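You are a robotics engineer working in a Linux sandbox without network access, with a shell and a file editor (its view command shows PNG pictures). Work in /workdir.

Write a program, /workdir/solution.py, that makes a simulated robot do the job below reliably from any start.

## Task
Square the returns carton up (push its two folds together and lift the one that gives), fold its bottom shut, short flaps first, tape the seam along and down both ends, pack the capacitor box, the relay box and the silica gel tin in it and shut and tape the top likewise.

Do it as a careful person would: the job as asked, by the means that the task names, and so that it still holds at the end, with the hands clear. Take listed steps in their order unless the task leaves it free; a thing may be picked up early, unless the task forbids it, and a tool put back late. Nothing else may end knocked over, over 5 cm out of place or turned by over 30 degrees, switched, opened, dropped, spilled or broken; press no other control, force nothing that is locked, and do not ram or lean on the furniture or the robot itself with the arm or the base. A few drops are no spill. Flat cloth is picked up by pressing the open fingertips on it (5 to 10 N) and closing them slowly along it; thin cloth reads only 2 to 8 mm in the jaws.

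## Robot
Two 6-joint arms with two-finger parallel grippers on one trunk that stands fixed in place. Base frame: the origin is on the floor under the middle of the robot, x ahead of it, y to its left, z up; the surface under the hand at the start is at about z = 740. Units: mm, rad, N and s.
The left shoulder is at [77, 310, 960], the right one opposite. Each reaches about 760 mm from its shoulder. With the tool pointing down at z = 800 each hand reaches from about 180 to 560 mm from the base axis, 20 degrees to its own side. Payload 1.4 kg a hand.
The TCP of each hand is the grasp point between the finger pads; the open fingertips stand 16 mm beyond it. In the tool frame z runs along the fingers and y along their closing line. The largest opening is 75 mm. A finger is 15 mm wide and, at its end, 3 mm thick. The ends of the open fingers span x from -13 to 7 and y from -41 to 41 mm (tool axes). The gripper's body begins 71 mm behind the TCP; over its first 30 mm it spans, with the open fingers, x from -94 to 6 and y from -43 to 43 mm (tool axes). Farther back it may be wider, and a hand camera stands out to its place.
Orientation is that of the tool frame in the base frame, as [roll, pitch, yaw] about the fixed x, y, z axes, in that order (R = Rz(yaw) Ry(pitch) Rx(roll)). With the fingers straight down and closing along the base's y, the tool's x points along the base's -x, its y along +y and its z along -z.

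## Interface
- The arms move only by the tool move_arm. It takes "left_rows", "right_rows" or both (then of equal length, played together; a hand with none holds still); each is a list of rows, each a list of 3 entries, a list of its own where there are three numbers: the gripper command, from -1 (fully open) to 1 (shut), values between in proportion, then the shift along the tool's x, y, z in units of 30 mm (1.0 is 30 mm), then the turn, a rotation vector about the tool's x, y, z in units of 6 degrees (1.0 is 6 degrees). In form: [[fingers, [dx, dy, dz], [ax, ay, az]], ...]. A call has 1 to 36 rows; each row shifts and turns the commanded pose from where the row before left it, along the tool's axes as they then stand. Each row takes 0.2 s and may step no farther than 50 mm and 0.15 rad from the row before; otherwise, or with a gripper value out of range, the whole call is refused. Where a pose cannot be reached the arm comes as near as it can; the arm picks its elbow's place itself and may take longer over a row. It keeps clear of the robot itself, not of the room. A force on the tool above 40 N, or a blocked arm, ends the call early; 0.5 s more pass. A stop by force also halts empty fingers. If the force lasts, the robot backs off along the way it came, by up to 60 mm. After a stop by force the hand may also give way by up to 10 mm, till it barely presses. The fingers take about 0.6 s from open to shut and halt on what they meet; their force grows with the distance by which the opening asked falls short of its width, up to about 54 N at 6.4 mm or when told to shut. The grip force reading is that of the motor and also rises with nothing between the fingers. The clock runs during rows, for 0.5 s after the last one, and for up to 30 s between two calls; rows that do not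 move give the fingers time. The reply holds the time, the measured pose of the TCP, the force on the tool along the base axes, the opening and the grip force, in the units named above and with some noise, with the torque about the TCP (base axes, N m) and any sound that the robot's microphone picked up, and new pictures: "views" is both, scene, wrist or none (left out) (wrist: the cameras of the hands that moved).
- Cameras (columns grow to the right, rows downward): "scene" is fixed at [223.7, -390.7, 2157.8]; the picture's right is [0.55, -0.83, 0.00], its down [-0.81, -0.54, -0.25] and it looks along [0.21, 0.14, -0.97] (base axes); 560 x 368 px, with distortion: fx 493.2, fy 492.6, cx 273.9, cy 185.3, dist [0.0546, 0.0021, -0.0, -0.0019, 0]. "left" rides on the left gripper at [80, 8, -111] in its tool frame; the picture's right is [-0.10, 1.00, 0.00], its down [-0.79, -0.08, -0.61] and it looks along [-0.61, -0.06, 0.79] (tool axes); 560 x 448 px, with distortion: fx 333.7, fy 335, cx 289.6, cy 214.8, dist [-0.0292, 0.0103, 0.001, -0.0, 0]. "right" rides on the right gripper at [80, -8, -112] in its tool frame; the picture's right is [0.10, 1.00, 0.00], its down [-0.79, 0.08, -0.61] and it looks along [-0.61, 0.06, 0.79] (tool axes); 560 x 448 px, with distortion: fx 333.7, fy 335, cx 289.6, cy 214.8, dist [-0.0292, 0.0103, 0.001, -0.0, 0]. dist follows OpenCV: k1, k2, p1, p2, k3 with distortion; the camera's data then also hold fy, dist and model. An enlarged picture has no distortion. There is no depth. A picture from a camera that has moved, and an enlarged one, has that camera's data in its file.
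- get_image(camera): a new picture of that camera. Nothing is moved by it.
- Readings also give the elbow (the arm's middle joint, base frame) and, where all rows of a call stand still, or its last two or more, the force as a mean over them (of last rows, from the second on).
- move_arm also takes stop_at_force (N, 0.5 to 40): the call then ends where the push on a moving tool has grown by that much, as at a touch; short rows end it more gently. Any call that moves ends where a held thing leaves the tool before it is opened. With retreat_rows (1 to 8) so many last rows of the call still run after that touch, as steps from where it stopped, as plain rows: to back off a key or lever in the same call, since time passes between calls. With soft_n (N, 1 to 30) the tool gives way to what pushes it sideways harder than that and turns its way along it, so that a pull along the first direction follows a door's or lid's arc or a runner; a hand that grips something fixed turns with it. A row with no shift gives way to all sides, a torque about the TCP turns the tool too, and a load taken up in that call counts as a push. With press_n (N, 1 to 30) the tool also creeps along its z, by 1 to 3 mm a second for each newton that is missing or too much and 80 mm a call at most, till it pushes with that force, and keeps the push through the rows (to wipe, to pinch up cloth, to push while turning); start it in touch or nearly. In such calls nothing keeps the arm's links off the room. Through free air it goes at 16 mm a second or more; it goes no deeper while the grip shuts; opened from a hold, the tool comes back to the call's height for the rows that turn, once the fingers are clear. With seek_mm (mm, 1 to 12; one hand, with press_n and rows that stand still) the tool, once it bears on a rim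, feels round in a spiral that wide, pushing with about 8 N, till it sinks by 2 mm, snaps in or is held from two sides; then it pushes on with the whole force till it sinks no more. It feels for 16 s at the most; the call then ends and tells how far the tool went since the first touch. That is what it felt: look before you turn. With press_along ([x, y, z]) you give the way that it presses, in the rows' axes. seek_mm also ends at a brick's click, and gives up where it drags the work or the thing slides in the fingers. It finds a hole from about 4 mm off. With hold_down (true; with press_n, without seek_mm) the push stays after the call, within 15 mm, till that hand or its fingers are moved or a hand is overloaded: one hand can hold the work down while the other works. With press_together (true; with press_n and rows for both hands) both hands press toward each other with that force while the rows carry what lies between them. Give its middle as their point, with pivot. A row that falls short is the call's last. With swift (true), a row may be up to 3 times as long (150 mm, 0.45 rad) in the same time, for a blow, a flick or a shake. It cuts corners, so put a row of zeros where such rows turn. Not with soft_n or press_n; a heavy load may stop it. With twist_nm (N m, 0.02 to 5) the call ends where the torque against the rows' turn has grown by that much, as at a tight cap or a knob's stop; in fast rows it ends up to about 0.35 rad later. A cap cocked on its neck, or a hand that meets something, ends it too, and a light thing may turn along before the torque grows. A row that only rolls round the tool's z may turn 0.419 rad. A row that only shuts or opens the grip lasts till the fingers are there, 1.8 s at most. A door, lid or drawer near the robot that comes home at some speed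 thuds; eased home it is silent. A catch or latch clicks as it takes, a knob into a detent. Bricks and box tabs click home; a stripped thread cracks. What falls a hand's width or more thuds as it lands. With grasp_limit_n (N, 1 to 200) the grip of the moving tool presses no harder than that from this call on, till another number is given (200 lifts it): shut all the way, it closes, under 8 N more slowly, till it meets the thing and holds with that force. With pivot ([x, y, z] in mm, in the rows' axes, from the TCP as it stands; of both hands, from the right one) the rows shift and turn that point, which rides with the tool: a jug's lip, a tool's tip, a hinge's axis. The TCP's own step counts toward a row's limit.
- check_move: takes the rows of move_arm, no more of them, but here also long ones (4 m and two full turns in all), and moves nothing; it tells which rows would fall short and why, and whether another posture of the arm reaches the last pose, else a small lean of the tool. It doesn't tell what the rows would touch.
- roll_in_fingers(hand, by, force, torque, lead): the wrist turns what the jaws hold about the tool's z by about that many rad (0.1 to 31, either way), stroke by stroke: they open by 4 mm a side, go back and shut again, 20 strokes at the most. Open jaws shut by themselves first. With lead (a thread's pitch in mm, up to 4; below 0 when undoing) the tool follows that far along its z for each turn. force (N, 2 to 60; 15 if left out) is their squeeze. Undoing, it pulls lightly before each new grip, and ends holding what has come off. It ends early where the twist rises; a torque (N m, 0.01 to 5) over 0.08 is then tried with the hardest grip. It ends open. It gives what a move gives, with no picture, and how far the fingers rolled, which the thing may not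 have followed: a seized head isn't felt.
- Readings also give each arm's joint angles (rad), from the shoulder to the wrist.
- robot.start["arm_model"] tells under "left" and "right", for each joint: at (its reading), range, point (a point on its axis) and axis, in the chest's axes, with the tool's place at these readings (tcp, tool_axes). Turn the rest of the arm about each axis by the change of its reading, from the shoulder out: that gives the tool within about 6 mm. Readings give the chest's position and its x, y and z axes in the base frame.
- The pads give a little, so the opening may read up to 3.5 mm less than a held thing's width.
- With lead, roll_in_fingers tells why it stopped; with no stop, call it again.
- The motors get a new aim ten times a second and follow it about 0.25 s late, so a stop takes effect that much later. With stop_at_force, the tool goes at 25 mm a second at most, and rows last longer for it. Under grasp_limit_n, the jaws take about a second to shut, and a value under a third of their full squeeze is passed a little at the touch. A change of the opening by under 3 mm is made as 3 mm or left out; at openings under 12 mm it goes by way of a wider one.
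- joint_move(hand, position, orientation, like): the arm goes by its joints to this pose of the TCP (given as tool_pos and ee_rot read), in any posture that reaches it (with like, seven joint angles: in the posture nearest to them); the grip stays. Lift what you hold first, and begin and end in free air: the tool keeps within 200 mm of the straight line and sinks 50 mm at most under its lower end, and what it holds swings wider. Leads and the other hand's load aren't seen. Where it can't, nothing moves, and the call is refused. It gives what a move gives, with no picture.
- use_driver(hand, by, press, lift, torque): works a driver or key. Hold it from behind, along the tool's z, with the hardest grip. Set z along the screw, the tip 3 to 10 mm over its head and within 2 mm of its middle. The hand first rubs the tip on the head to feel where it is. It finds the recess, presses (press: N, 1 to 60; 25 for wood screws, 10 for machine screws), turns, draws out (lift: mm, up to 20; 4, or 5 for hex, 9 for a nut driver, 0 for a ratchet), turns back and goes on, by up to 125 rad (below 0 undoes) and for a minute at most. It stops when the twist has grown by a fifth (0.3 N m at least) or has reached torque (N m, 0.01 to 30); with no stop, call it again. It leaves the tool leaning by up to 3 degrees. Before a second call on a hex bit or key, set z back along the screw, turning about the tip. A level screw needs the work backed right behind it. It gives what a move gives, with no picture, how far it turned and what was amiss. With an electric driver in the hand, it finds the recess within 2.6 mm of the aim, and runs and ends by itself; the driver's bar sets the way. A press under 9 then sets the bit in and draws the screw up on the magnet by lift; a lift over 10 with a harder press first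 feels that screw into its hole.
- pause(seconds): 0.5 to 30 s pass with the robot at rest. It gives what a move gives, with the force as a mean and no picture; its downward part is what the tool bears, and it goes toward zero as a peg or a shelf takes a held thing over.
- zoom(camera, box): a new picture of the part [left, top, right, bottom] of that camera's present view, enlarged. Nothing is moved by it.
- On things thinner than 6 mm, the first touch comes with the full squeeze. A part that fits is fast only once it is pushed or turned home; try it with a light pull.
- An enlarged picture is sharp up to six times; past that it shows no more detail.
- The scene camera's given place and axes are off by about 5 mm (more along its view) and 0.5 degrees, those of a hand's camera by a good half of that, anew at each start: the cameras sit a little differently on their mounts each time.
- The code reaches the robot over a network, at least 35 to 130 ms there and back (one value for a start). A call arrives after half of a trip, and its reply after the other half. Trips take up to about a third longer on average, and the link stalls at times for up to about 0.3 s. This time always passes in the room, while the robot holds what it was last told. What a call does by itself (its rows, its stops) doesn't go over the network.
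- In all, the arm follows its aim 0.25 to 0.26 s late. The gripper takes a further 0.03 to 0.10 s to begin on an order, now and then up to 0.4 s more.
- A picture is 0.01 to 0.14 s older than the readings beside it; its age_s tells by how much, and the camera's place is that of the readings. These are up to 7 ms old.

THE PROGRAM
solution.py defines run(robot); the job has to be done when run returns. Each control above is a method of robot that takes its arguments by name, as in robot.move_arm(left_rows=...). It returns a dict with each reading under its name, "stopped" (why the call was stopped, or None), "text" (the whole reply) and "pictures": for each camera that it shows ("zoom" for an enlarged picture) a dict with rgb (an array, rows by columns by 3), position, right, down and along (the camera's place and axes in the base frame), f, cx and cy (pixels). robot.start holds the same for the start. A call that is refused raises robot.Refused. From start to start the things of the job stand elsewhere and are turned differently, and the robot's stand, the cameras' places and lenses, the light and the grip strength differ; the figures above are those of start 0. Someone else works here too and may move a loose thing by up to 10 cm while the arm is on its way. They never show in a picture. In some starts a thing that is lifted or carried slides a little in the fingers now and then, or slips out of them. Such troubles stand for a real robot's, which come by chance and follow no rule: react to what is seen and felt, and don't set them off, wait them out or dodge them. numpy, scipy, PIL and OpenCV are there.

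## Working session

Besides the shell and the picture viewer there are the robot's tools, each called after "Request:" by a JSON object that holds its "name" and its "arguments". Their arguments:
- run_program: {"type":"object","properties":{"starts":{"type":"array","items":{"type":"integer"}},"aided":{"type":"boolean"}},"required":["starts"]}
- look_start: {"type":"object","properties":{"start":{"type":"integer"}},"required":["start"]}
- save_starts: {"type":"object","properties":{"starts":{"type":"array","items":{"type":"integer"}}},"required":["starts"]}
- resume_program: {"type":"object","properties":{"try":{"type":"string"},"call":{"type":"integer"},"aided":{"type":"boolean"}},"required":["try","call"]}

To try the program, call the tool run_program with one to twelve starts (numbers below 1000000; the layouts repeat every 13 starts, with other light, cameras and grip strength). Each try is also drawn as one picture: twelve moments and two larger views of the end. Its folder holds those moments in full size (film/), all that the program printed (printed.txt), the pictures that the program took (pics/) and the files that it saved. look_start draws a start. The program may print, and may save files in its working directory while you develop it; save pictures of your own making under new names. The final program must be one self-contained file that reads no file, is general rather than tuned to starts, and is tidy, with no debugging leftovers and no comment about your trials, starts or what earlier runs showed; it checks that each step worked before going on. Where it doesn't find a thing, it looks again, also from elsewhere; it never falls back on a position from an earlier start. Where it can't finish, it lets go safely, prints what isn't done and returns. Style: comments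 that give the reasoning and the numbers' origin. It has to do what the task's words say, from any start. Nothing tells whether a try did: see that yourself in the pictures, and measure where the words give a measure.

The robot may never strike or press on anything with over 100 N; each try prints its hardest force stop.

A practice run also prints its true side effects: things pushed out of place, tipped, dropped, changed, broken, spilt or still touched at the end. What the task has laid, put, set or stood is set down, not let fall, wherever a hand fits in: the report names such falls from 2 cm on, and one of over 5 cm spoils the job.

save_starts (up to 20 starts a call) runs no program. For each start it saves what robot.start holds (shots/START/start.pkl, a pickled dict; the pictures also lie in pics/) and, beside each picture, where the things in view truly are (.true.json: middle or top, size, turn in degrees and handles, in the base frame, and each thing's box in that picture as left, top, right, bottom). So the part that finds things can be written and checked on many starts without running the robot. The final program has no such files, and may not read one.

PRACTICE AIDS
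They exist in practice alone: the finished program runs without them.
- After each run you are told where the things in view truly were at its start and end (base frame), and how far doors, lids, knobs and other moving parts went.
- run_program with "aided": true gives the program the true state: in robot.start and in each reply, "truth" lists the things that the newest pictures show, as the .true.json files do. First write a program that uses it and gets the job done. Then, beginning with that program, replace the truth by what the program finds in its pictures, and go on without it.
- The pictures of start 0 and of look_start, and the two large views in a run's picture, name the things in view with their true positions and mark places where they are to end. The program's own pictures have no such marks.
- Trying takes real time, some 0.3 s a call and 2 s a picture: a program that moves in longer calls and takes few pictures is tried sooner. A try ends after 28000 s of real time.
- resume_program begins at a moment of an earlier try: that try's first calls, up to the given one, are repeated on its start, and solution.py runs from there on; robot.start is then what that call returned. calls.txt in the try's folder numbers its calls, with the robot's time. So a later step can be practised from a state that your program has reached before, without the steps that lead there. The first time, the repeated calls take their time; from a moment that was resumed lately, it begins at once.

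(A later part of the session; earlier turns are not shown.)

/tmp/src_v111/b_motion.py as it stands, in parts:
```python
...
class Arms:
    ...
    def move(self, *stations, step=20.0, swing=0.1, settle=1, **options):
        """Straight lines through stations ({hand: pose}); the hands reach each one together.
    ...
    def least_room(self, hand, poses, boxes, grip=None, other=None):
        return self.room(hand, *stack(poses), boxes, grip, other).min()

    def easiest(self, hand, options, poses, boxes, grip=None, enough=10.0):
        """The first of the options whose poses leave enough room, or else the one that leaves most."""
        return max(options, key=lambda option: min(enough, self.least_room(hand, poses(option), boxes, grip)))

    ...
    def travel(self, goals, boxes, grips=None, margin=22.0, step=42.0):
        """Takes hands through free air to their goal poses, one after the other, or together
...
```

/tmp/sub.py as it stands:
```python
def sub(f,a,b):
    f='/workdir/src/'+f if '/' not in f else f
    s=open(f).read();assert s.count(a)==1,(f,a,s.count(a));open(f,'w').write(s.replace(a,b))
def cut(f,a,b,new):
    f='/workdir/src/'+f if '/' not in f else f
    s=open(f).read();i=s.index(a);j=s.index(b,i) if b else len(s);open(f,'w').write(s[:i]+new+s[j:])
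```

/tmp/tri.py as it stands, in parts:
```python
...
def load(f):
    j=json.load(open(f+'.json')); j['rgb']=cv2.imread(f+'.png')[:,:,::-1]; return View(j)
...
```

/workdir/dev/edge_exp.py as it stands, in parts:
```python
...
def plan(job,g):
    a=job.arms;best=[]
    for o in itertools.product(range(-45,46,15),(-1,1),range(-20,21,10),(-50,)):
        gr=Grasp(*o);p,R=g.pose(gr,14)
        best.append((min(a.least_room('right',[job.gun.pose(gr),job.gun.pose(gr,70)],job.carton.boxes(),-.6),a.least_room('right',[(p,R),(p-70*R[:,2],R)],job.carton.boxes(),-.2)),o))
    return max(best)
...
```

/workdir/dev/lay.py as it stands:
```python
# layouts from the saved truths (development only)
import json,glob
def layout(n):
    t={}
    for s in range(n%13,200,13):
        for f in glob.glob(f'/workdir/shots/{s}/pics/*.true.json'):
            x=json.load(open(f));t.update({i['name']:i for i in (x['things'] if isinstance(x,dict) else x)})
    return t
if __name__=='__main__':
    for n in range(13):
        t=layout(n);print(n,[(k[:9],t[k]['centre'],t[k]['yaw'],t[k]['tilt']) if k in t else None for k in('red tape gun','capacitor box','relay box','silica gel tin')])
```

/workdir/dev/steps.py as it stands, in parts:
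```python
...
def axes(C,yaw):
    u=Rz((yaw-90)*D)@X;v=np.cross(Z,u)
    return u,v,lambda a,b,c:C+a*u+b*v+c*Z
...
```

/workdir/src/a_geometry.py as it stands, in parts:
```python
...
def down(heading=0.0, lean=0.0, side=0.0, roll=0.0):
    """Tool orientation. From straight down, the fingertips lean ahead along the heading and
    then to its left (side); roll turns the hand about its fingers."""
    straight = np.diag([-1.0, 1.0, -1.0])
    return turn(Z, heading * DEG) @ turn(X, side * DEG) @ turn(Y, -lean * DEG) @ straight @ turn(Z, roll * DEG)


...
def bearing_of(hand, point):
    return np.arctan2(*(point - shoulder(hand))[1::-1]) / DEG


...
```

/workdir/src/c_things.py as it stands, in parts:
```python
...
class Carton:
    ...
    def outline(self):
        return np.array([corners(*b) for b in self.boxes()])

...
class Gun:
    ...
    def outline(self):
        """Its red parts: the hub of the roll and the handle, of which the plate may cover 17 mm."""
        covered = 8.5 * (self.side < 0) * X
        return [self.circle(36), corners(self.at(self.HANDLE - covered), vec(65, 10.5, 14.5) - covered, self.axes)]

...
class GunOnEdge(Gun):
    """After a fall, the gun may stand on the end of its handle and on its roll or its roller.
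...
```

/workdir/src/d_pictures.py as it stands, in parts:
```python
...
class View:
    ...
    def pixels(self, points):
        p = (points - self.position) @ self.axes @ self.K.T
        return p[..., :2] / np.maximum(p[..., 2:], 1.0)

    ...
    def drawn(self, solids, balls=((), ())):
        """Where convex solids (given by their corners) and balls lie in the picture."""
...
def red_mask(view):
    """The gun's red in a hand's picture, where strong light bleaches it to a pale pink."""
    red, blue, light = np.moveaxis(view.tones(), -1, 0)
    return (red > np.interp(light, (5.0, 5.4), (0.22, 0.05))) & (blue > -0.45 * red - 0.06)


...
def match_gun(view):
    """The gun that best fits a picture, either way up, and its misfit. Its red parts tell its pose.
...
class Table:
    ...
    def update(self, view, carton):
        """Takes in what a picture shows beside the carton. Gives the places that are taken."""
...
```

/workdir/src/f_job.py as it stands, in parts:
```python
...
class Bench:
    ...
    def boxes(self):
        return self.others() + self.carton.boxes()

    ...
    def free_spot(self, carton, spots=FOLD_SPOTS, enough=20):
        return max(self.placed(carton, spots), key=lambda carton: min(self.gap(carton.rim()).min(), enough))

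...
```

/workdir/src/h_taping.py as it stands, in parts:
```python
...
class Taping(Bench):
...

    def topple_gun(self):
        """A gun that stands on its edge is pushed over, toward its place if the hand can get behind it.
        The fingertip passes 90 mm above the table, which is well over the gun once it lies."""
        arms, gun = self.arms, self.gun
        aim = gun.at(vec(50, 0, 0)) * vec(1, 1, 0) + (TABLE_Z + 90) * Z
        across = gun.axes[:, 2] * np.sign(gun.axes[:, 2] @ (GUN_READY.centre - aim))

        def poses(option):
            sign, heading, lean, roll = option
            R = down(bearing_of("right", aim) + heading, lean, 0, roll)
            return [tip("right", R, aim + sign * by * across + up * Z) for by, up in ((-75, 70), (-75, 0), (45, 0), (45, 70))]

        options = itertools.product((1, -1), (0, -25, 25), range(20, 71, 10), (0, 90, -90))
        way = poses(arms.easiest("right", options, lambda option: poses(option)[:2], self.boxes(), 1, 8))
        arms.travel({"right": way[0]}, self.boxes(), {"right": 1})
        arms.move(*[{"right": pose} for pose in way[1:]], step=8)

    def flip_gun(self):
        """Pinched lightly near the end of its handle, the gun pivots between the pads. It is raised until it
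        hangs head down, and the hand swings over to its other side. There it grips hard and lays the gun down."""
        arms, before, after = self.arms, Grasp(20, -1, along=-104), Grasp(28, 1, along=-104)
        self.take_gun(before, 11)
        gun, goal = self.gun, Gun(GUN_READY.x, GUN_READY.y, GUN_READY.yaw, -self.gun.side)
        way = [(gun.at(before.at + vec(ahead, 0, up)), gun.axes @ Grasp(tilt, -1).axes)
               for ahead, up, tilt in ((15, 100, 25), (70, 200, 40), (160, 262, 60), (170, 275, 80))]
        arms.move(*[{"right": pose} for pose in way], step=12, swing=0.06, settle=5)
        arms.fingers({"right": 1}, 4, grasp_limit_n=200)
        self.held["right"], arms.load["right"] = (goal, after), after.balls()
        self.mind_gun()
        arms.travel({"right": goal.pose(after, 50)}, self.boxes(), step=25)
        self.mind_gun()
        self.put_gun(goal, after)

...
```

```bash
cd /workdir; grep "GUN\|Trying\|==\|plan\|topple\|match_gun\||  *[a-z][a-z]\|GAVE\|Error\|File" runs/115_start131/out.txt | cut -c1-170
```

```text
== edge 640 -590
plan 21.540920002112642 (-30, -1, 0, -50) 123
Trying to edge: a finger came down on the tape gun.
      match_gun G(429,-539,y51) 1 0.03
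GUN true 515 Gun G(429,-539,y51) 1 [([424.0, -528.0, 769.0], 51.0, 0)]
      match_gun G(429,-538,y51) 1 0.04
GUN true 517 Gun G(429,-538,y51) 1 [([424.0, -528.0, 769.0], 51.0, 0)]
== edge 520 -600
plan 21.284254933145405 (-30, -1, 0, -50) 50
Trying to edge: a finger came down on the tape gun.
      match_gun G(429,-539,y51) 1 0.04
GUN true 537 Gun G(429,-539,y51) 1 [([424.0, -528.0, 769.0], 51.0, 0)]
      match_gun G(429,-538,y51) 1 0.03
GUN true 539 Gun G(429,-538,y51) 1 [([424.0, -528.0, 769.0], 51.0, 0)]
== edge 640 -480
plan 23.67611210498538 (-15, -1, 0, -50) 140
GUN stood 565 GunOnEdge G(640,-480,y140) 1 [([632.0, -443.0, 789.0], 139.0, 90)]
Trying to edge: stood.
      match_gun G(636,-457,y130) 1 0.75
      match_gun G(639,-461,y142) 1 0.5
      match_gun G(637,-460,y140) 1 0.24
GUN true 588 GunOnEdge G(637,-460,y140) 1 [([632.0, -443.0, 789.0], 139.0, 90)]
  topple_gun:176 t=604 | r [ 630 -397  900] e=[-1 -1  0] F=[-1 -1  0]
      match_gun G(689,-414,y109) 1 0.69
      match_gun G(678,-420,y118) 1 0.63
      match_gun G(683,-420,y114) 1 0.7
      match_gun G(698,-400,y97) 1 0.14
      match_gun G(679,-427,y120) 1 0.35
GUN true 627 GunOnEdge G(679,-427,y120) 1 [([668.0, -405.0, 789.0], 119.0, 90)]
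   | right hand out of reach, approached as far as the arm can: row 21 (row 21: the arm can't take that pose from this posture; short by 4.0 mm and 0.0 rad)
  topple_gun:176 STOP t=639 | r [ 665 -383  833] e=[0 0 0] F=[0 0 1]
      match_gun G(716,-406,y113) 1 0.37
GUN true 644 GunOnEdge G(716,-406,y113) 1 [([709.0, -390.0, 793.0], 98.0, 55)]
   | right hand out of reach, approached as far as the arm can: row 21 (row 21: the arm is stretched; short by 5.0 mm and 0.0 rad)
  topple_gun:176 STOP t=654 | r [ 712 -357  833] e=[0 0 0] F=[ 2 -1  0]
      match_gun G(732,-398,y104) 1 0.62
      match_gun G(771,-501,y-70) -1 0.64
      match_gun G(727,-396,y108) 1 0.16
GUN true 667 Gun G(727,-396,y108) 1 [([712.0, -383.0, 769.0], 106.0, 0)]
      match_gun G(779,-66,y-115) 1 1.0
      match_gun G(801,39,y-108) -1 11.25
      match_gun G(608,-447,y132) 1 0.1
      match_gun G(610,-451,y132) 1 0.07
GUN true 705 Gun G(610,-451,y132) 1 [([607.0, -436.0, 769.0], 133.0, 0)]
      match_gun G(494,-495,y142) 1 0.11
      match_gun G(493,-494,y142) 1 0.04
GUN true 731 Gun G(493,-494,y142) 1 [([490.0, -480.0, 769.0], 143.0, 0)]
      match_gun G(445,-531,y51) 1 0.07
GUN true 757 Gun G(445,-531,y51) 1 [([436.0, -517.0, 769.0], 51.0, 0)]
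```

```bash
cd /workdir; python3 - <<'E'
import sys; sys.path.insert(0,'dev')
from sub import *
sub('h_taping.py','''        """A gun that stands on its edge is pushed over, toward its place if the hand can get behind it.
        The fingertip passes 90 mm above the table, which is well over the gun once it lies."""
        arms, gun = self.arms, self.gun
        aim = gun.at(vec(50, 0, 0)) * vec(1, 1, 0) + (TABLE_Z + 90) * Z
''','''        """A gun that stands on its edge is pushed over by its roll, toward its place if the hand can get
        behind it. The fingertip rises as it pushes; else its friction would hold the roll down."""
        arms, gun = self.arms, self.gun
        aim = gun.at(Gun.HUB * vec(1, 1, 0))
''')
sub('h_taping.py','''((-75, 70), (-75, 0), (45, 0), (45, 70))]''','''((-75, 90), (-75, 12), (-34, 12), (45, 62), (45, 100))]''')
sub('h_taping.py','''(0, -25, 25), range(20, 71, 10), (0, 90, -90))''','''(0, -25, 25, -50, 50), range(20, 71, 10), (0, 90, -90))''')
sub('h_taping.py','''for pose in way[1:]], step=8)''','''for pose in way[1:]], step=6)''')
E
sed -i 's/^PL=.*/PL=[(640,-480,[140]),(640,-590,[123]),(520,-600,[50]),(520,-560,[100])]/; s/range(-45,46,15),(-1,1),range(-20,21,10),(-50,)/range(-15,46,15),(-1,),range(-20,21,10),(-56,)/' dev/edge_exp.py; cp dev/edge_exp.py solution.py
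```

```text
(no output)
```

Request:
{"name": "resume_program", "arguments": {"try": "102_start131", "call": 193, "aided": true}}

```text
start 131: the program ran to its end; ended at 903 s after 233 calls; force stops 0; side effects: none; picture: runs/116_start131/film.png
truly, at the start (base frame, mm): returns carton middle [414.0, -127.0, 742.0], turned -115.0 degrees; capacitor box middle [470.0, 149.0, 769.0], turned 34.0 degrees; returns carton inside top [374.0, -108.0, 828.0], turned -115.0 degrees; relay box middle [350.0, 190.0, 766.0], turned -103.0 degrees; silica gel tin middle [309.0, 97.0, 768.0], turned 163.0 degrees; returns carton front bottom flap middle [330.0, -87.0, 742.0], turned to 0.0 degrees (shut 90.0, open 0.0); returns carton left bottom flap middle [348.0, -57.0, 749.0], turned to 0.0 degrees (shut 90.0, open 0.0); returns carton back bottom flap middle [257.0, -240.0, 752.0], turned to 0.0 degrees (shut 90.0, open 0.0); returns carton left wall middle [429.0, -95.0, 749.0], turned to 2.0 degrees (shut 90.0, open 0.0); returns board middle [348.0, 191.0, 744.0], turned -103.0 degrees; returns carton back wall middle [341.0, -281.0, 752.0], turned to 178.0 degrees (shut 90.0, open 0.0); returns carton left top flap middle [511.0, -134.0, 749.0], turned to 0.0 degrees (shut 90.0, open 0.0); returns carton front top flap middle [499.0, -168.0, 742.0], turned to 0.0 degrees (shut 90.0, open 0.0); returns carton back top flap middle [426.0, -321.0, 752.0], turned to 0.0 degrees (shut 90.0, open 0.0)
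truly, at the end (base frame, mm): returns carton middle [369.0, -224.0, 876.0], turned -49.0 degrees; capacitor box middle [470.0, 149.0, 769.0], turned 34.0 degrees; relay box middle [350.0, 190.0, 766.0], turned -103.0 degrees; silica gel tin middle [309.0, 97.0, 768.0], turned 163.0 degrees; red tape gun middle [427.0, -523.0, 769.0], turned 51.0 degrees; returns carton front bottom flap middle [395.0, -201.0, 953.0], turned to 52.5 degrees (shut 90.0, open 0.0); returns carton right bottom flap middle [486.0, -226.0, 925.0], turned to 87.4 degrees (shut 90.0, open 0.0); returns carton right wall middle [515.0, -258.0, 876.0], turned to 89.9 degrees (shut 90.0, open 0.0); returns board middle [348.0, 191.0, 744.0], turned -103.0 degrees; returns carton left wall middle [354.0, -75.0, 876.0], turned to 89.9 degrees (shut 90.0, open 0.0); returns carton front top flap middle [369.0, -224.0, 783.0], turned to 0.5 degrees (shut 90.0, open 0.0); returns carton left bottom flap middle [383.0, -107.0, 925.0], turned to 87.5 degrees (shut 90.0, open 0.0); returns carton right top flap middle [515.0, -258.0, 787.0], turned to 0.3 degrees (shut 90.0, open 0.0); returns carton back bottom flap middle [475.0, -131.0, 954.0], turned to 50.8 degrees (shut 90.0, open 0.0); returns carton left top flap middle [354.0, -74.0, 787.0], turned to -0.8 degrees (shut 90.0, open 0.0); returns carton back wall middle [500.0, -109.0, 876.0], turned to 90.1 degrees (shut 90.0, open 0.0)
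truly, parts that move: returns carton front bottom flap turns from 90 (shut) to 0 (open) degrees: 0 at the start, 0 to 53.1 on the way, 52.5 at the end; returns carton left bottom flap turns from 90 (shut) to 0 (open) degrees: 0 at the start, 0 to 88.4 on the way, 87.5 at the end; returns carton back bottom flap turns from 90 (shut) to 0 (open) degrees: 0 at the start, 0 to 50.8 on the way, 50.8 at the end; returns carton left wall turns from 90 (shut) to 0 (open) degrees: 2 at the start, 2 to 89.9 on the way, 89.9 at the end; returns carton back wall turns from 90 (shut) to 0 (open) degrees: 178 at the start, 90.1 to 178 on the way, 90.1 at the end; returns carton left top flap turns from 90 (shut) to 0 (open) degrees: 0 at the start, -0.8 to 0 on the way, -0.8 at the end; returns carton front top flap turns from 90 (shut) to 0 (open) degrees: 0 at the start, -1.1 to 0.6 on the way, 0.5 at the end; returns carton back top flap turns from 90 (shut) to 0 (open) degrees: 0 at the start, 0 to 1.2 on the way, 1.1 at the end
```

```bash
cd /workdir; grep "GUN\|Trying\|==\|plan\|topple\|match_gun\||  *[a-z][a-z]\|GAVE\|Error\|File" runs/116_start131/out.txt | cut -c1-170
```

```text
== edge 640 -480
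plan 20.737019782936812 (-15, -1, 0, -56) 140
GUN stood 504 GunOnEdge G(640,-480,y140) 1 [([615.0, -469.0, 795.0], 111.0, 90)]
Trying to edge: stood.
      match_gun G(735,-559,y83) 1 0.12
      match_gun G(745,-569,y83) 1 0.53
      match_gun G(744,-567,y83) 1 0.37
GUN true 524 Gun G(744,-567,y83) 1 [([728.0, -545.0, 769.0], 81.0, 0)]
      match_gun G(530,-751,y-99) -1 0.11
      match_gun G(561,-543,y81) 1 0.59
      match_gun G(555,-540,y81) 1 0.08
GUN true 563 Gun G(555,-540,y81) 1 [([553.0, -527.0, 769.0], 80.0, 0)]
      match_gun G(438,-533,y53) 1 0.07
GUN true 593 Gun G(438,-533,y53) 1 [([429.0, -519.0, 769.0], 53.0, 0)]
== edge 640 -590
plan 10.094211706033065 (-15, -1, 0, -56) 123
GUN stood 624 GunOnEdge G(640,-590,y123) 1 [([648.0, -556.0, 789.0], 121.0, 90)]
Trying to edge: stood.
      match_gun G(690,-744,y-90) -1 0.38
      match_gun G(654,-576,y123) 1 0.33
GUN true 641 GunOnEdge G(654,-576,y123) 1 [([648.0, -556.0, 789.0], 121.0, 90)]
   | right hand out of reach, approached as far as the arm can: row 3 (row 3: the arm is stretched; short by 6.0 mm and 0.0 rad)
  topple_gun:176 STOP t=659 | r [ 672 -523  868] e=[0 0 0] F=[-2  1  0]
      match_gun G(770,-535,y72) 1 0.16
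GUN true 666 Gun G(770,-535,y72) 1 [([753.0, -516.0, 769.0], 70.0, 0)]
      match_gun G(592,-542,y79) 1 0.15
      match_gun G(590,-538,y78) 1 0.09
GUN true 700 Gun G(590,-538,y78) 1 [([582.0, -521.0, 769.0], 79.0, 0)]
      match_gun G(438,-536,y52) 1 0.07
GUN true 727 Gun G(438,-536,y52) 1 [([429.0, -522.0, 769.0], 52.0, 0)]
== edge 520 -600
plan 5.1305194147600375 (-15, -1, -10, -56) 50
GUN stood 758 GunOnEdge G(520,-600,y50) 1 [([507.0, -560.0, 800.0], 24.0, 90)]
Trying to edge: stood.
      match_gun G(524,-683,y93) 1 0.31
      match_gun G(479,-663,y3) 1 0.05
GUN true 775 Gun G(479,-663,y3) 1 [([474.0, -646.0, 769.0], 3.0, 0)]
      match_gun G(421,-547,y50) 1 0.05
GUN true 799 Gun G(421,-547,y50) 1 [([416.0, -535.0, 769.0], 50.0, 0)]
== edge 520 -560
plan 9.966401667939124 (0, -1, -10, -56) 100
GUN stood 825 GunOnEdge G(520,-560,y100) 1 [([477.0, -557.0, 800.0], 74.0, 90)]
Trying to edge: stood.
      match_gun G(533,-678,y63) 1 0.28
      match_gun G(522,-676,y49) 1 0.06
GUN true 842 Gun G(522,-676,y49) 1 [([517.0, -661.0, 769.0], 48.0, 0)]
      match_gun G(446,-559,y48) 1 0.1
      match_gun G(444,-556,y49) 1 0.07
      match_gun G(445,-556,y49) 1 0.07
      match_gun G(447,-557,y48) 1 0.1
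GUN true 874 Gun G(447,-557,y48) 1 [([440.0, -543.0, 769.0], 49.0, 0)]
      match_gun G(431,-535,y51) 1 0.04
GUN true 902 Gun G(431,-535,y51) 1 [([427.0, -523.0, 769.0], 51.0, 0)]
```

```bash
cd /workdir; cat > /tmp/tp.py <<'E'
import sys; sys.path.insert(0,'/workdir/dev')
from har import *
job=pickle.load(open('/workdir/runs/102_start131/ck_7.pkl','rb'))[0];JOINT_ERRORS.update(job.JE);job.carton=job.free_spot(job.carton,TAPE_SPOTS);arms=job.arms
for g in ((654,-576,123),(641,-604,123),(637,-460,140),(770,-463,151),(520,-600,50),(600,-650,90),(560,-520,0)):
  job.gun=gun=GunOnEdge(*g,21);o=[]
  for off,h in ((75,12),(55,12),(55,28),(48,35)):
    aim=gun.at(Gun.HUB*vec(1,1,0));across = gun.axes[:, 2] * np.sign(gun.axes[:, 2] @ (GUN_READY.centre - aim))
    def poses(option):
        sign, heading, lean, roll = option
        R = down(bearing_of("right", aim) + heading, lean, 0, roll)
        return [tip("right", R, aim + sign * by * across + up * Z) for by, up in ((-off, 90), (-off, h))]
    o.append([max((round(arms.least_room('right',poses(op),job.boxes(),1)),op[1:]) for op in itertools.product((s,), (0, -25, 25, -50, 50), range(20, 81, 10), (0, 90, -90,180))) for s in (1,)])
  print(g,*o)
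E
OMP_NUM_THREADS=1 python3 /tmp/tp.py
```

```text
(654, -576, 123) [(-2, (50, 80, 90))] [(-1, (-50, 70, 0))] [(-1, (50, 70, 90))] [(-2, (-50, 80, 0))]
(641, -604, 123) [(-2, (50, 80, 90))] [(0, (50, 70, 90))] [(0, (-50, 70, 0))] [(3, (-50, 80, 0))]
(637, -460, 140) [(4, (0, 30, -90))] [(-2, (-25, 30, -90))] [(3, (-25, 40, -90))] [(7, (-25, 40, -90))]
(770, -463, 151) [(-2, (25, 60, 90))] [(0, (50, 70, -90))] [(0, (50, 70, -90))] [(-1, (50, 70, -90))]
(520, -600, 50) [(1, (50, 70, 90))] [(-4, (50, 30, 180))] [(-1, (50, 50, 0))] [(5, (50, 50, 0))]
(600, -650, 90) [(-3, (50, 70, -90))] [(-5, (50, 70, -90))] [(-5, (50, 70, -90))] [(-4, (50, 80, 90))]
(560, -520, 0) [(38, (0, 50, 0))] [(29, (-25, 40, -90))] [(31, (-25, 40, -90))] [(30, (-25, 40, -90))]
```

```bash
cd /workdir; sed -i 's/job.boxes(),1)/job.table.tall+job.carton.boxes()+[(c-16*Z,hh,R) for c,hh,R in gun.boxes()],1)/; s/((75,12),(55,12),(55,28),(48,35))/((75,24),(55,24),(50,28))/' /tmp/tp.py; OMP_NUM_THREADS=1 python3 /tmp/tp.py; sed -i 's/aim=gun.at(Gun.HUB\*vec(1,1,0))/aim=gun.at(vec(100,-10,0))/; s/((75,24),(55,24),(50,28))/((75,10),(55,10),(55,25))/' /tmp/tp.py; OMP_NUM_THREADS=1 python3 /tmp/tp.py
```

```text
(654, -576, 123) [(-1, (50, 80, 90))] [(2, (-25, 50, -90))] [(0, (50, 70, 90))]
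(641, -604, 123) [(-3, (50, 70, 90))] [(2, (-25, 70, -90))] [(3, (-25, 70, -90))]
(637, -460, 140) [(5, (0, 40, 0))] [(2, (-25, 40, -90))] [(5, (-25, 40, -90))]
(770, -463, 151) [(-2, (25, 60, 90))] [(0, (50, 70, -90))] [(-1, (50, 70, -90))]
(520, -600, 50) [(12, (25, 50, 0))] [(9, (25, 40, 90))] [(12, (25, 40, 90))]
(600, -650, 90) [(-3, (50, 70, -90))] [(-4, (25, 50, 0))] [(-2, (25, 50, 90))]
(560, -520, 0) [(39, (0, 40, 0))] [(35, (0, 40, -90))] [(33, (0, 40, -90))]
(654, -576, 123) [(18, (-25, 60, 0))] [(14, (-50, 70, 0))] [(14, (-50, 70, 0))]
(641, -604, 123) [(24, (-25, 60, -90))] [(15, (-50, 70, 0))] [(15, (-50, 70, 0))]
(637, -460, 140) [(5, (25, 30, 0))] [(2, (0, 20, -90))] [(10, (25, 30, 0))]
(770, -463, 151) [(7, (0, 60, 0))] [(5, (0, 50, -90))] [(6, (0, 50, -90))]
(520, -600, 50) [(7, (25, 50, 90))] [(3, (50, 70, 90))] [(9, (25, 50, 0))]
(600, -650, 90) [(6, (-50, 80, 0))] [(0, (-50, 80, 0))] [(1, (25, 50, 0))]
(560, -520, 0) [(44, (0, 60, 0))] [(34, (-25, 60, 0))] [(35, (0, 50, -90))]
```

```bash
cd /workdir; python3 - <<'E'
import sys; sys.path.insert(0,'dev')
from sub import *
cut('h_taping.py','''    def topple_gun(self):''','''    def flip_gun(self):''','''    def topple_gun(self):
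        """A gun that stands on its edge is pushed over by its roll or its head, toward its place if the hand
        can get behind it. The fingertip rises as it pushes; else its friction would hold the gun down."""
        arms, gun = self.arms, self.gun
        across = gun.axes[:, 2] * np.sign(gun.axes[:, 2] @ (GUN_READY.centre - gun.centre))

        def poses(option):
            sign, along, heading, lean, roll = option
            R = down(bearing_of("right", gun.centre) + heading, lean, 0, roll)
            return [tip("right", R, gun.at(along * X) + sign * by * across + up * Z)
                    for by, up in ((-70, 90), (-70, 8), (-34, 8), (55, 62), (55, 100))]

        options = itertools.product((1, -1), (40, 70, 100), (0, -25, 25, -50, 50), range(20, 71, 10), (0, 90, -90))
        way = poses(arms.easiest("right", options, lambda option: poses(option)[:2], self.boxes(), 1, 3))
        arms.travel({"right": way[0]}, self.boxes(), {"right": 1})
        arms.move(*[{"right": pose} for pose in way[1:]], step=6)

''')
E
sed -i 's/^PL=.*/PL=[(640,-590,[123]),(660,-520,[130]),(600,-600,[115])]/' dev/edge_exp.py; cp dev/edge_exp.py solution.py
```

```text
(no output)
```

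Request:
{"name": "resume_program", "arguments": {"try": "102_start131", "call": 193, "aided": true}}

```text
start 131: the program ran to its end; ended at 773 s after 173 calls; force stops 0; side effects: w gun is still touched; picture: runs/117_start131/film.png
truly, at the start (base frame, mm): returns carton middle [414.0, -127.0, 742.0], turned -115.0 degrees; capacitor box middle [470.0, 149.0, 769.0], turned 34.0 degrees; returns carton inside top [374.0, -108.0, 828.0], turned -115.0 degrees; relay box middle [350.0, 190.0, 766.0], turned -103.0 degrees; silica gel tin middle [309.0, 97.0, 768.0], turned 163.0 degrees; returns carton front bottom flap middle [330.0, -87.0, 742.0], turned to 0.0 degrees (shut 90.0, open 0.0); returns carton left bottom flap middle [348.0, -57.0, 749.0], turned to 0.0 degrees (shut 90.0, open 0.0); returns carton back bottom flap middle [257.0, -240.0, 752.0], turned to 0.0 degrees (shut 90.0, open 0.0); returns carton left wall middle [429.0, -95.0, 749.0], turned to 2.0 degrees (shut 90.0, open 0.0); returns board middle [348.0, 191.0, 744.0], turned -103.0 degrees; returns carton back wall middle [341.0, -281.0, 752.0], turned to 178.0 degrees (shut 90.0, open 0.0); returns carton left top flap middle [511.0, -134.0, 749.0], turned to 0.0 degrees (shut 90.0, open 0.0); returns carton front top flap middle [499.0, -168.0, 742.0], turned to 0.0 degrees (shut 90.0, open 0.0); returns carton back top flap middle [426.0, -321.0, 752.0], turned to 0.0 degrees (shut 90.0, open 0.0)
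truly, at the end (base frame, mm): returns carton middle [370.0, -224.0, 876.0], turned -49.0 degrees; capacitor box middle [470.0, 149.0, 769.0], turned 34.0 degrees; relay box middle [350.0, 190.0, 766.0], turned -103.0 degrees; silica gel tin middle [309.0, 97.0, 768.0], turned 163.0 degrees; red tape gun middle [489.0, -606.0, 834.0], turned 6.0 degrees; returns board middle [348.0, 191.0, 744.0], turned -103.0 degrees; returns carton left wall middle [355.0, -75.0, 876.0], turned to 89.8 degrees (shut 90.0, open 0.0); returns carton left bottom flap middle [383.0, -108.0, 925.0], turned to 87.5 degrees (shut 90.0, open 0.0); returns carton right wall middle [515.0, -259.0, 876.0], turned to 89.8 degrees (shut 90.0, open 0.0); returns carton back bottom flap middle [475.0, -132.0, 954.0], turned to 50.8 degrees (shut 90.0, open 0.0); returns carton right top flap middle [515.0, -259.0, 787.0], turned to 0.3 degrees (shut 90.0, open 0.0); returns carton right bottom flap middle [487.0, -226.0, 925.0], turned to 87.4 degrees (shut 90.0, open 0.0); returns carton left top flap middle [355.0, -75.0, 787.0], turned to -0.8 degrees (shut 90.0, open 0.0); returns carton back wall middle [501.0, -110.0, 876.0], turned to 90.2 degrees (shut 90.0, open 0.0); returns carton front top flap middle [370.0, -224.0, 783.0], turned to 0.5 degrees (shut 90.0, open 0.0); returns carton front bottom flap middle [395.0, -202.0, 953.0], turned to 52.6 degrees (shut 90.0, open 0.0)
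truly, parts that move: returns carton front bottom flap turns from 90 (shut) to 0 (open) degrees: 0 at the start, 0 to 53.1 on the way, 52.6 at the end; returns carton left bottom flap turns from 90 (shut) to 0 (open) degrees: 0 at the start, 0 to 88.4 on the way, 87.5 at the end; returns carton back bottom flap turns from 90 (shut) to 0 (open) degrees: 0 at the start, 0 to 50.8 on the way, 50.8 at the end; returns carton left wall turns from 90 (shut) to 0 (open) degrees: 2 at the start, 2 to 89.9 on the way, 89.8 at the end; returns carton back wall turns from 90 (shut) to 0 (open) degrees: 178 at the start, 90.2 to 178 on the way, 90.2 at the end; returns carton left top flap turns from 90 (shut) to 0 (open) degrees: 0 at the start, -0.8 to 0 on the way, -0.8 at the end; returns carton front top flap turns from 90 (shut) to 0 (open) degrees: 0 at the start, -1.1 to 0.8 on the way, 0.5 at the end; returns carton back top flap turns from 90 (shut) to 0 (open) degrees: 0 at the start, 0 to 1.2 on the way, 1 at the end
```

```bash
cd /workdir; grep "GUN\|Trying\|==\|plan\|topple\|match_gun\||  *[a-z][a-z]\|GAVE\|Error\|File" runs/117_start131/out.txt | cut -c1-170
```

```text
== edge 640 -590
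plan 10.094211706033065 (-15, -1, 0, -56) 123
GUN stood 504 GunOnEdge G(640,-590,y123) 1 [([643.0, -553.0, 789.0], 126.0, 90)]
Trying to edge: stood.
      match_gun G(644,-571,y127) 1 0.28
      match_gun G(648,-574,y129) 1 0.31
GUN true 525 GunOnEdge G(648,-574,y129) 1 [([643.0, -553.0, 789.0], 126.0, 90)]
  topple_gun:176 t=543 | r [ 564 -557  916] e=[-1  1 -1] F=[ 0  0 -2]
      match_gun G(547,-692,y-185) -1 0.52
      match_gun G(537,-689,y-185) -1 0.52
      match_gun G(536,-691,y-186) -1 0.49
      match_gun G(541,-691,y-184) -1 0.46
      match_gun G(538,-690,y-185) -1 0.54
      match_gun G(537,-691,y-185) -1 0.54
      match_gun G(531,-709,y175) 1 0.03
      match_gun G(538,-690,y-185) -1 0.48
      match_gun G(537,-691,y-185) -1 0.53
      match_gun G(537,-692,y-185) -1 0.53
      match_gun G(529,-727,y176) 1 0.29
      match_gun G(541,-691,y-184) -1 0.49
      match_gun G(539,-692,y-184) -1 0.94
      match_gun G(475,-187,y-47) 1 1.0
      match_gun G(489,-1,y-78) -1 1.0
      match_gun G(579,-3,y-79) -1 1.0
      match_gun G(537,-688,y-185) -1 0.14
      match_gun G(540,-690,y174) -1 0.43
      match_gun G(539,-689,y174) -1 0.44
      match_gun G(647,-713,y-30) 1 0.42
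      match_gun G(538,-689,y174) -1 0.4
GUN true 621 Gun G(538,-689,y174) -1 [([539.0, -671.0, 767.0], 175.0, 176)]
      match_gun G(484,-552,y174) -1 0.2
      match_gun G(479,-554,y-184) -1 0.11
GUN true 647 Gun G(479,-554,y-184) -1 [([477.0, -534.0, 767.0], 174.0, 176)]
   | stopped in row 30 (right hand): the arm was blocked; the commanded pose is now the measured one
Trying to edge: an arm was stopped on its way.
   | stopped in row 11 (right hand): the arm was blocked; the commanded pose is now the measured one
Trying to edge: an arm was stopped on its way.
   | stopped in row 10 (right hand): the arm was blocked; the commanded pose is now the measured one
Trying to edge: an arm was stopped on its way.
   | stopped in row 10 (right hand): the arm was blocked; the commanded pose is now the measured one
Trying to edge: an arm was stopped on its way.
   | stopped in row 9 (right hand): the arm was blocked; the commanded pose is now the measured one
Trying to edge: an arm was stopped on its way.
   | stopped in row 9 (right hand): the arm was blocked; the commanded pose is now the measured one
Trying to edge: an arm was stopped on its way.
GAVE UP
```

```bash
cd /workdir; grep -n "GUN true 647" runs/117_start131/out.txt; sed -n '/GUN true 647/,$p' runs/117_start131/out.txt | cut -c1-190 | head -48
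```

```text
108:GUN true 647 Gun G(479,-554,y-184) -1 [([477.0, -534.0, 767.0], 174.0, 176)]
GUN true 647 Gun G(479,-554,y-184) -1 [([477.0, -534.0, 767.0], 174.0, 176)]
   fit v031_fit G(488,-553,y-186) 0.290
  take_gun:138 t=654 | r [ 583 -580  803] e=[-1  1  0] F=[-2  2  1] w=59.9
  take_gun:139 t=656 | r [ 585 -580  764] e=[1 0 2] F=[0 0 0] w=59.9
  take_gun:140 t=658 | r [ 584 -581  754] e=[1 0 1] F=[1 0 1] w=59.9
  take_gun:141 t=660 | r [ 584 -580  754] e=[1 0 1] F=[0 0 1] w=21.8
  lift_gun:147 t=661 | r [ 586 -582  776] e=[ 2 -1 -4] F=[-2  2 -5] w=21.8
  carry_gun:222 t=666 | r [ 520 -451  781] e=[ 3  3 -2] F=[-2  2 -2] w=21.8
WARN hits right -3 ball 44 row 6 of 7
  put_gun:155 t=668 | r [ 518 -452  756] e=[1 2 4] F=[-1  2  4] w=21.8
WARN hits right -3 ball 44 row 0 of 1
  put_gun:156 t=669 | r [ 517 -453  752] e=[1 1 1] F=[-2  0  0] w=59.9
  put_gun:159 t=671 | r [ 519 -452  823] e=[ 2  2 -2] F=[ 0 -1 -1] w=59.9
   fit v032_fit G(483,-557,y-101) 0.086
  take_gun:138 t=680 | r [ 516 -476  803] e=[-1  0  1] F=[-2  1  0] w=59.9
  take_gun:139 t=682 | r [ 516 -476  764] e=[0 1 2] F=[0 0 0] w=59.9
  take_gun:140 t=684 | r [ 517 -476  755] e=[0 1 3] F=[-2  1  2] w=59.9
  take_gun:141 t=685 | r [ 516 -474  754] e=[-1  2  2] F=[-3  2  3] w=21.8
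  lift_gun:147 t=687 | r [ 518 -473  776] e=[ 1  4 -4] F=[ 1 -1 -4] w=21.8
  carry_gun:222 t=692 | r [ 401 -491  777] e=[-4  4 -2] F=[ 1 -1 -5] w=21.8
WARN hits right -3 ball 40 row 6 of 7
  put_gun:155 t=694 | r [ 400 -491  754] e=[-6  4  6] F=[-4  3  8] w=21.8
WARN hits right -3 ball 40 row 0 of 1
  put_gun:156 t=695 | r [ 401 -492  752] e=[-4  2  4] F=[-2  2  5] w=59.9
  put_gun:159 t=696 | r [ 407 -495  821] e=[1 1 0] F=[0 0 0] w=59.9
   fit v033_fit G(494,-544,y-14) 0.048
  take_gun:138 t=700 | r [ 404 -503  804] e=[-2  1  1] F=[0 0 2] w=59.9
  take_gun:139 t=702 | r [ 405 -503  765] e=[0 0 2] F=[0 0 1] w=59.9
  take_gun:140 t=704 | r [ 405 -503  755] e=[-1  0  2] F=[0 1 1] w=59.9
  take_gun:141 t=708 | r [ 406 -503  754] e=[0 0 2] F=[-1 -1  0] w=21.8
  flip_gun:186 t=717 | r [ 569 -542 1013] e=[ -9   5 -27] F=[ 1 -1 -3] w=21.8
  flip_gun:187 t=718 | r [ 569 -543 1013] e=[ -9   5 -28] F=[ 2  0 -3] w=21.8
   | stopped in row 30 (right hand): the arm was blocked; the commanded pose is now the measured one
Trying to edge: an arm was stopped on its way.
  back_off:29 t=729 | r [ 458 -646  903] e=[0 0 0] F=[0 3 2] w=21.8
  back_off:30 t=730 | r [ 458 -646  903] e=[0 0 0] F=[0 1 3] w=21.8
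  back_off:29 t=731 | l [ 388  212 1038] e=[0 0 0] F=[0 0 0]
  back_off:30 t=732 | l [ 388  212 1038] e=[0 0 0] F=[0 0 0]
   | stopped in row 11 (right hand): the arm was blocked; the commanded pose is now the measured one
Trying to edge: an arm was stopped on its way.
  back_off:29 t=739 | r [ 456 -636  902] e=[0 1 0] F=[-1  4  4] w=21.8
  back_off:30 t=740 | r [ 456 -636  902] e=[0 0 0] F=[-1  2  3] w=21.8
  back_off:29 t=741 | l [ 388  212 1038] e=[0 0 0] F=[ 0 -1  0]
  back_off:30 t=742 | l [ 388  212 1038] e=[0 0 0] F=[-1  0  0]
   | stopped in row 10 (right hand): the arm was blocked; the commanded pose is now the measured one
Trying to edge: an arm was stopped on its way.
  back_off:29 t=748 | r [ 453 -632  901] e=[0 0 0] F=[ 0 -2  3] w=21.8
  back_off:30 t=749 | r [ 453 -632  901] e=[0 0 0] F=[ 1 -2  2] w=21.8
```

View /workdir/runs/117_start131/film.png

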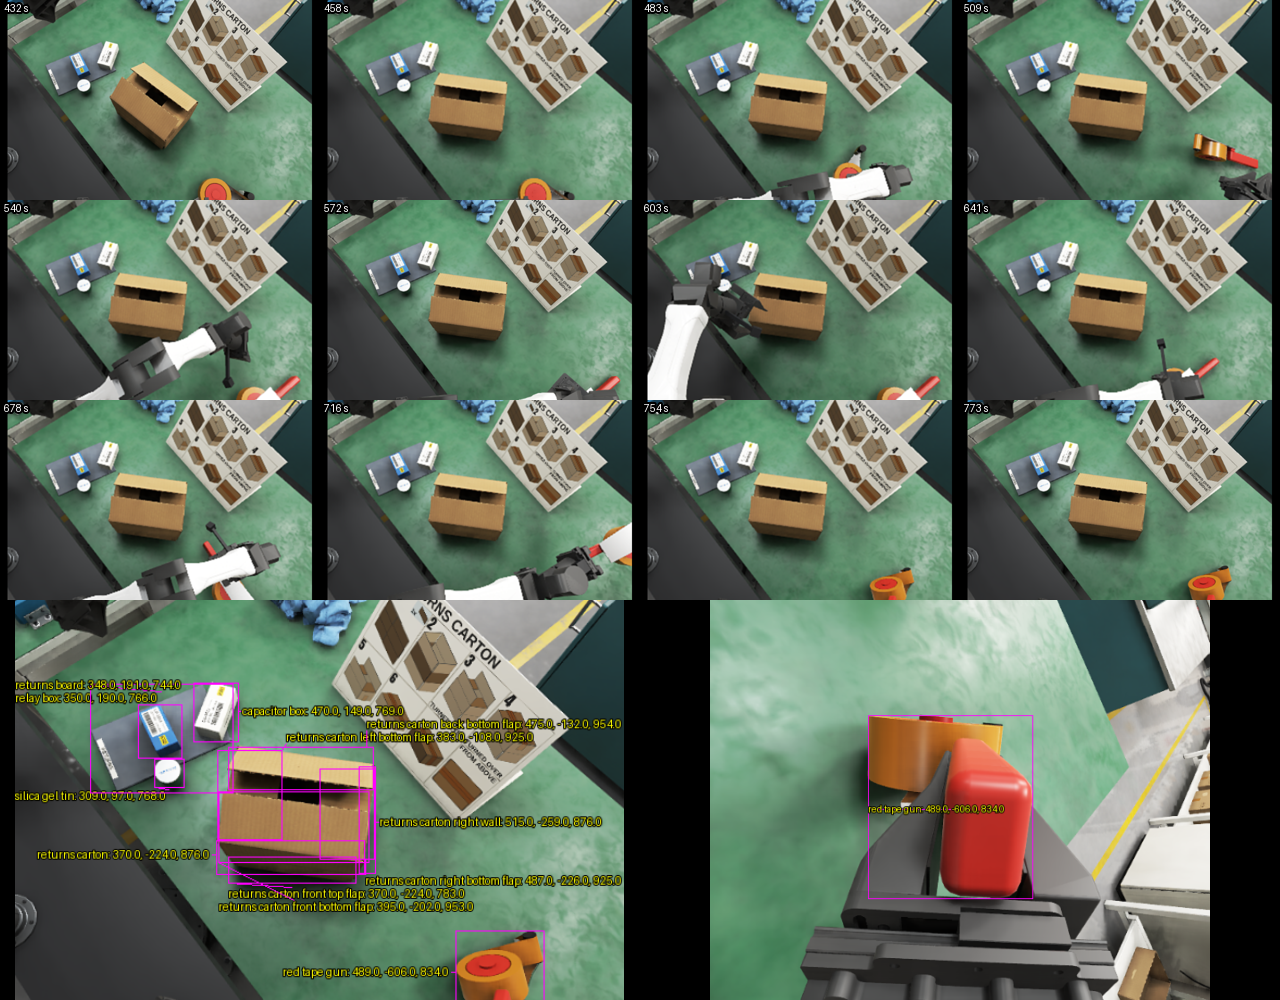

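```bash
cd /workdir; grep -B1 "match_gun" runs/117_start131/out.txt | grep -v "^--" | paste - - | sed -n '3,24p' | awk '{print $2,$6,$7,$8}' | tr '\n' ';'; cat > /tmp/sh.py <<'E'
import sys,glob,pickle,time; sys.path.insert(0,'/workdir/dev')
from dbg import *
ims=[]
for f in sys.argv[1:]:
    v=pickle.load(open(f'runs/{f}_fit.pkl','rb'));g,m=match_gun(v);im=v.rgb[:,:,::-1].copy();print(f,round(m,2),g.side)
    r=red_mask(v).astype(np.uint8);im[cv2.dilate(r,np.ones((3,3)))>r]=(0,255,255)
    m_=v.drawn(g.outline());im[cv2.dilate(m_,np.ones((3,3)))>m_]=(255,0,0)
    c=np.clip(v.pixels(g.centre).astype(int),110,(450,338));ims.append(cv2.resize(im[c[1]-110:c[1]+110,c[0]-110:c[0]+110],(400,400)))
cv2.imwrite('/tmp/a.png',np.hstack(ims))
E
ls runs/117_start131/*.pkl | sed 's/.*\///' | tr '\n' ' ' | cut -c1-100; OMP_NUM_THREADS=1 python3 /tmp/sh.py 117_start131/v009 117_start131/v012 108_start131/v107
```

```text
v008_fit G(547,-692,y-185) -1 0.52;v009_fit G(537,-689,y-185) -1 0.52;v010_fit G(536,-691,y-186) -1 0.49;v011_fit G(541,-691,y-184) -1 0.46;v012_fit G(538,-690,y-185) -1 0.54;v013_fit G(537,-691,y-185) -1 0.54;v014_fit G(531,-709,y175) 1 0.03;v015_fit G(538,-690,y-185) -1 0.48;v016_fit G(537,-691,y-185) -1 0.53;v017_fit G(537,-692,y-185) -1 0.53;v018_fit G(529,-727,y176) 1 0.29;v019_fit G(541,-691,y-184) -1 0.49;v020_fit G(539,-692,y-184) -1 0.94;v021_fit G(475,-187,y-47) 1 1.0;v022_fit G(489,-1,y-78) -1 1.0;v023_fit G(579,-3,y-79) -1 1.0;v024_fit G(537,-688,y-185) -1 0.14;v025_fit G(540,-690,y174) -1 0.43;v026_fit G(539,-689,y174) -1 0.44;v027_fit G(647,-713,y-30) 1 0.42;v028_fit G(538,-689,y174) -1 0.4;v029_fit G(484,-552,y174) -1 0.2;log.pkl v001_fit.pkl v002_fit.pkl v003_fit.pkl v004_fit.pkl v005_fit.pkl v006_fit.pkl v007_fit.pkl v
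117_start131/v009 0.52 -1
117_start131/v012 0.54 -1
108_start131/v107 0.71 -1
```

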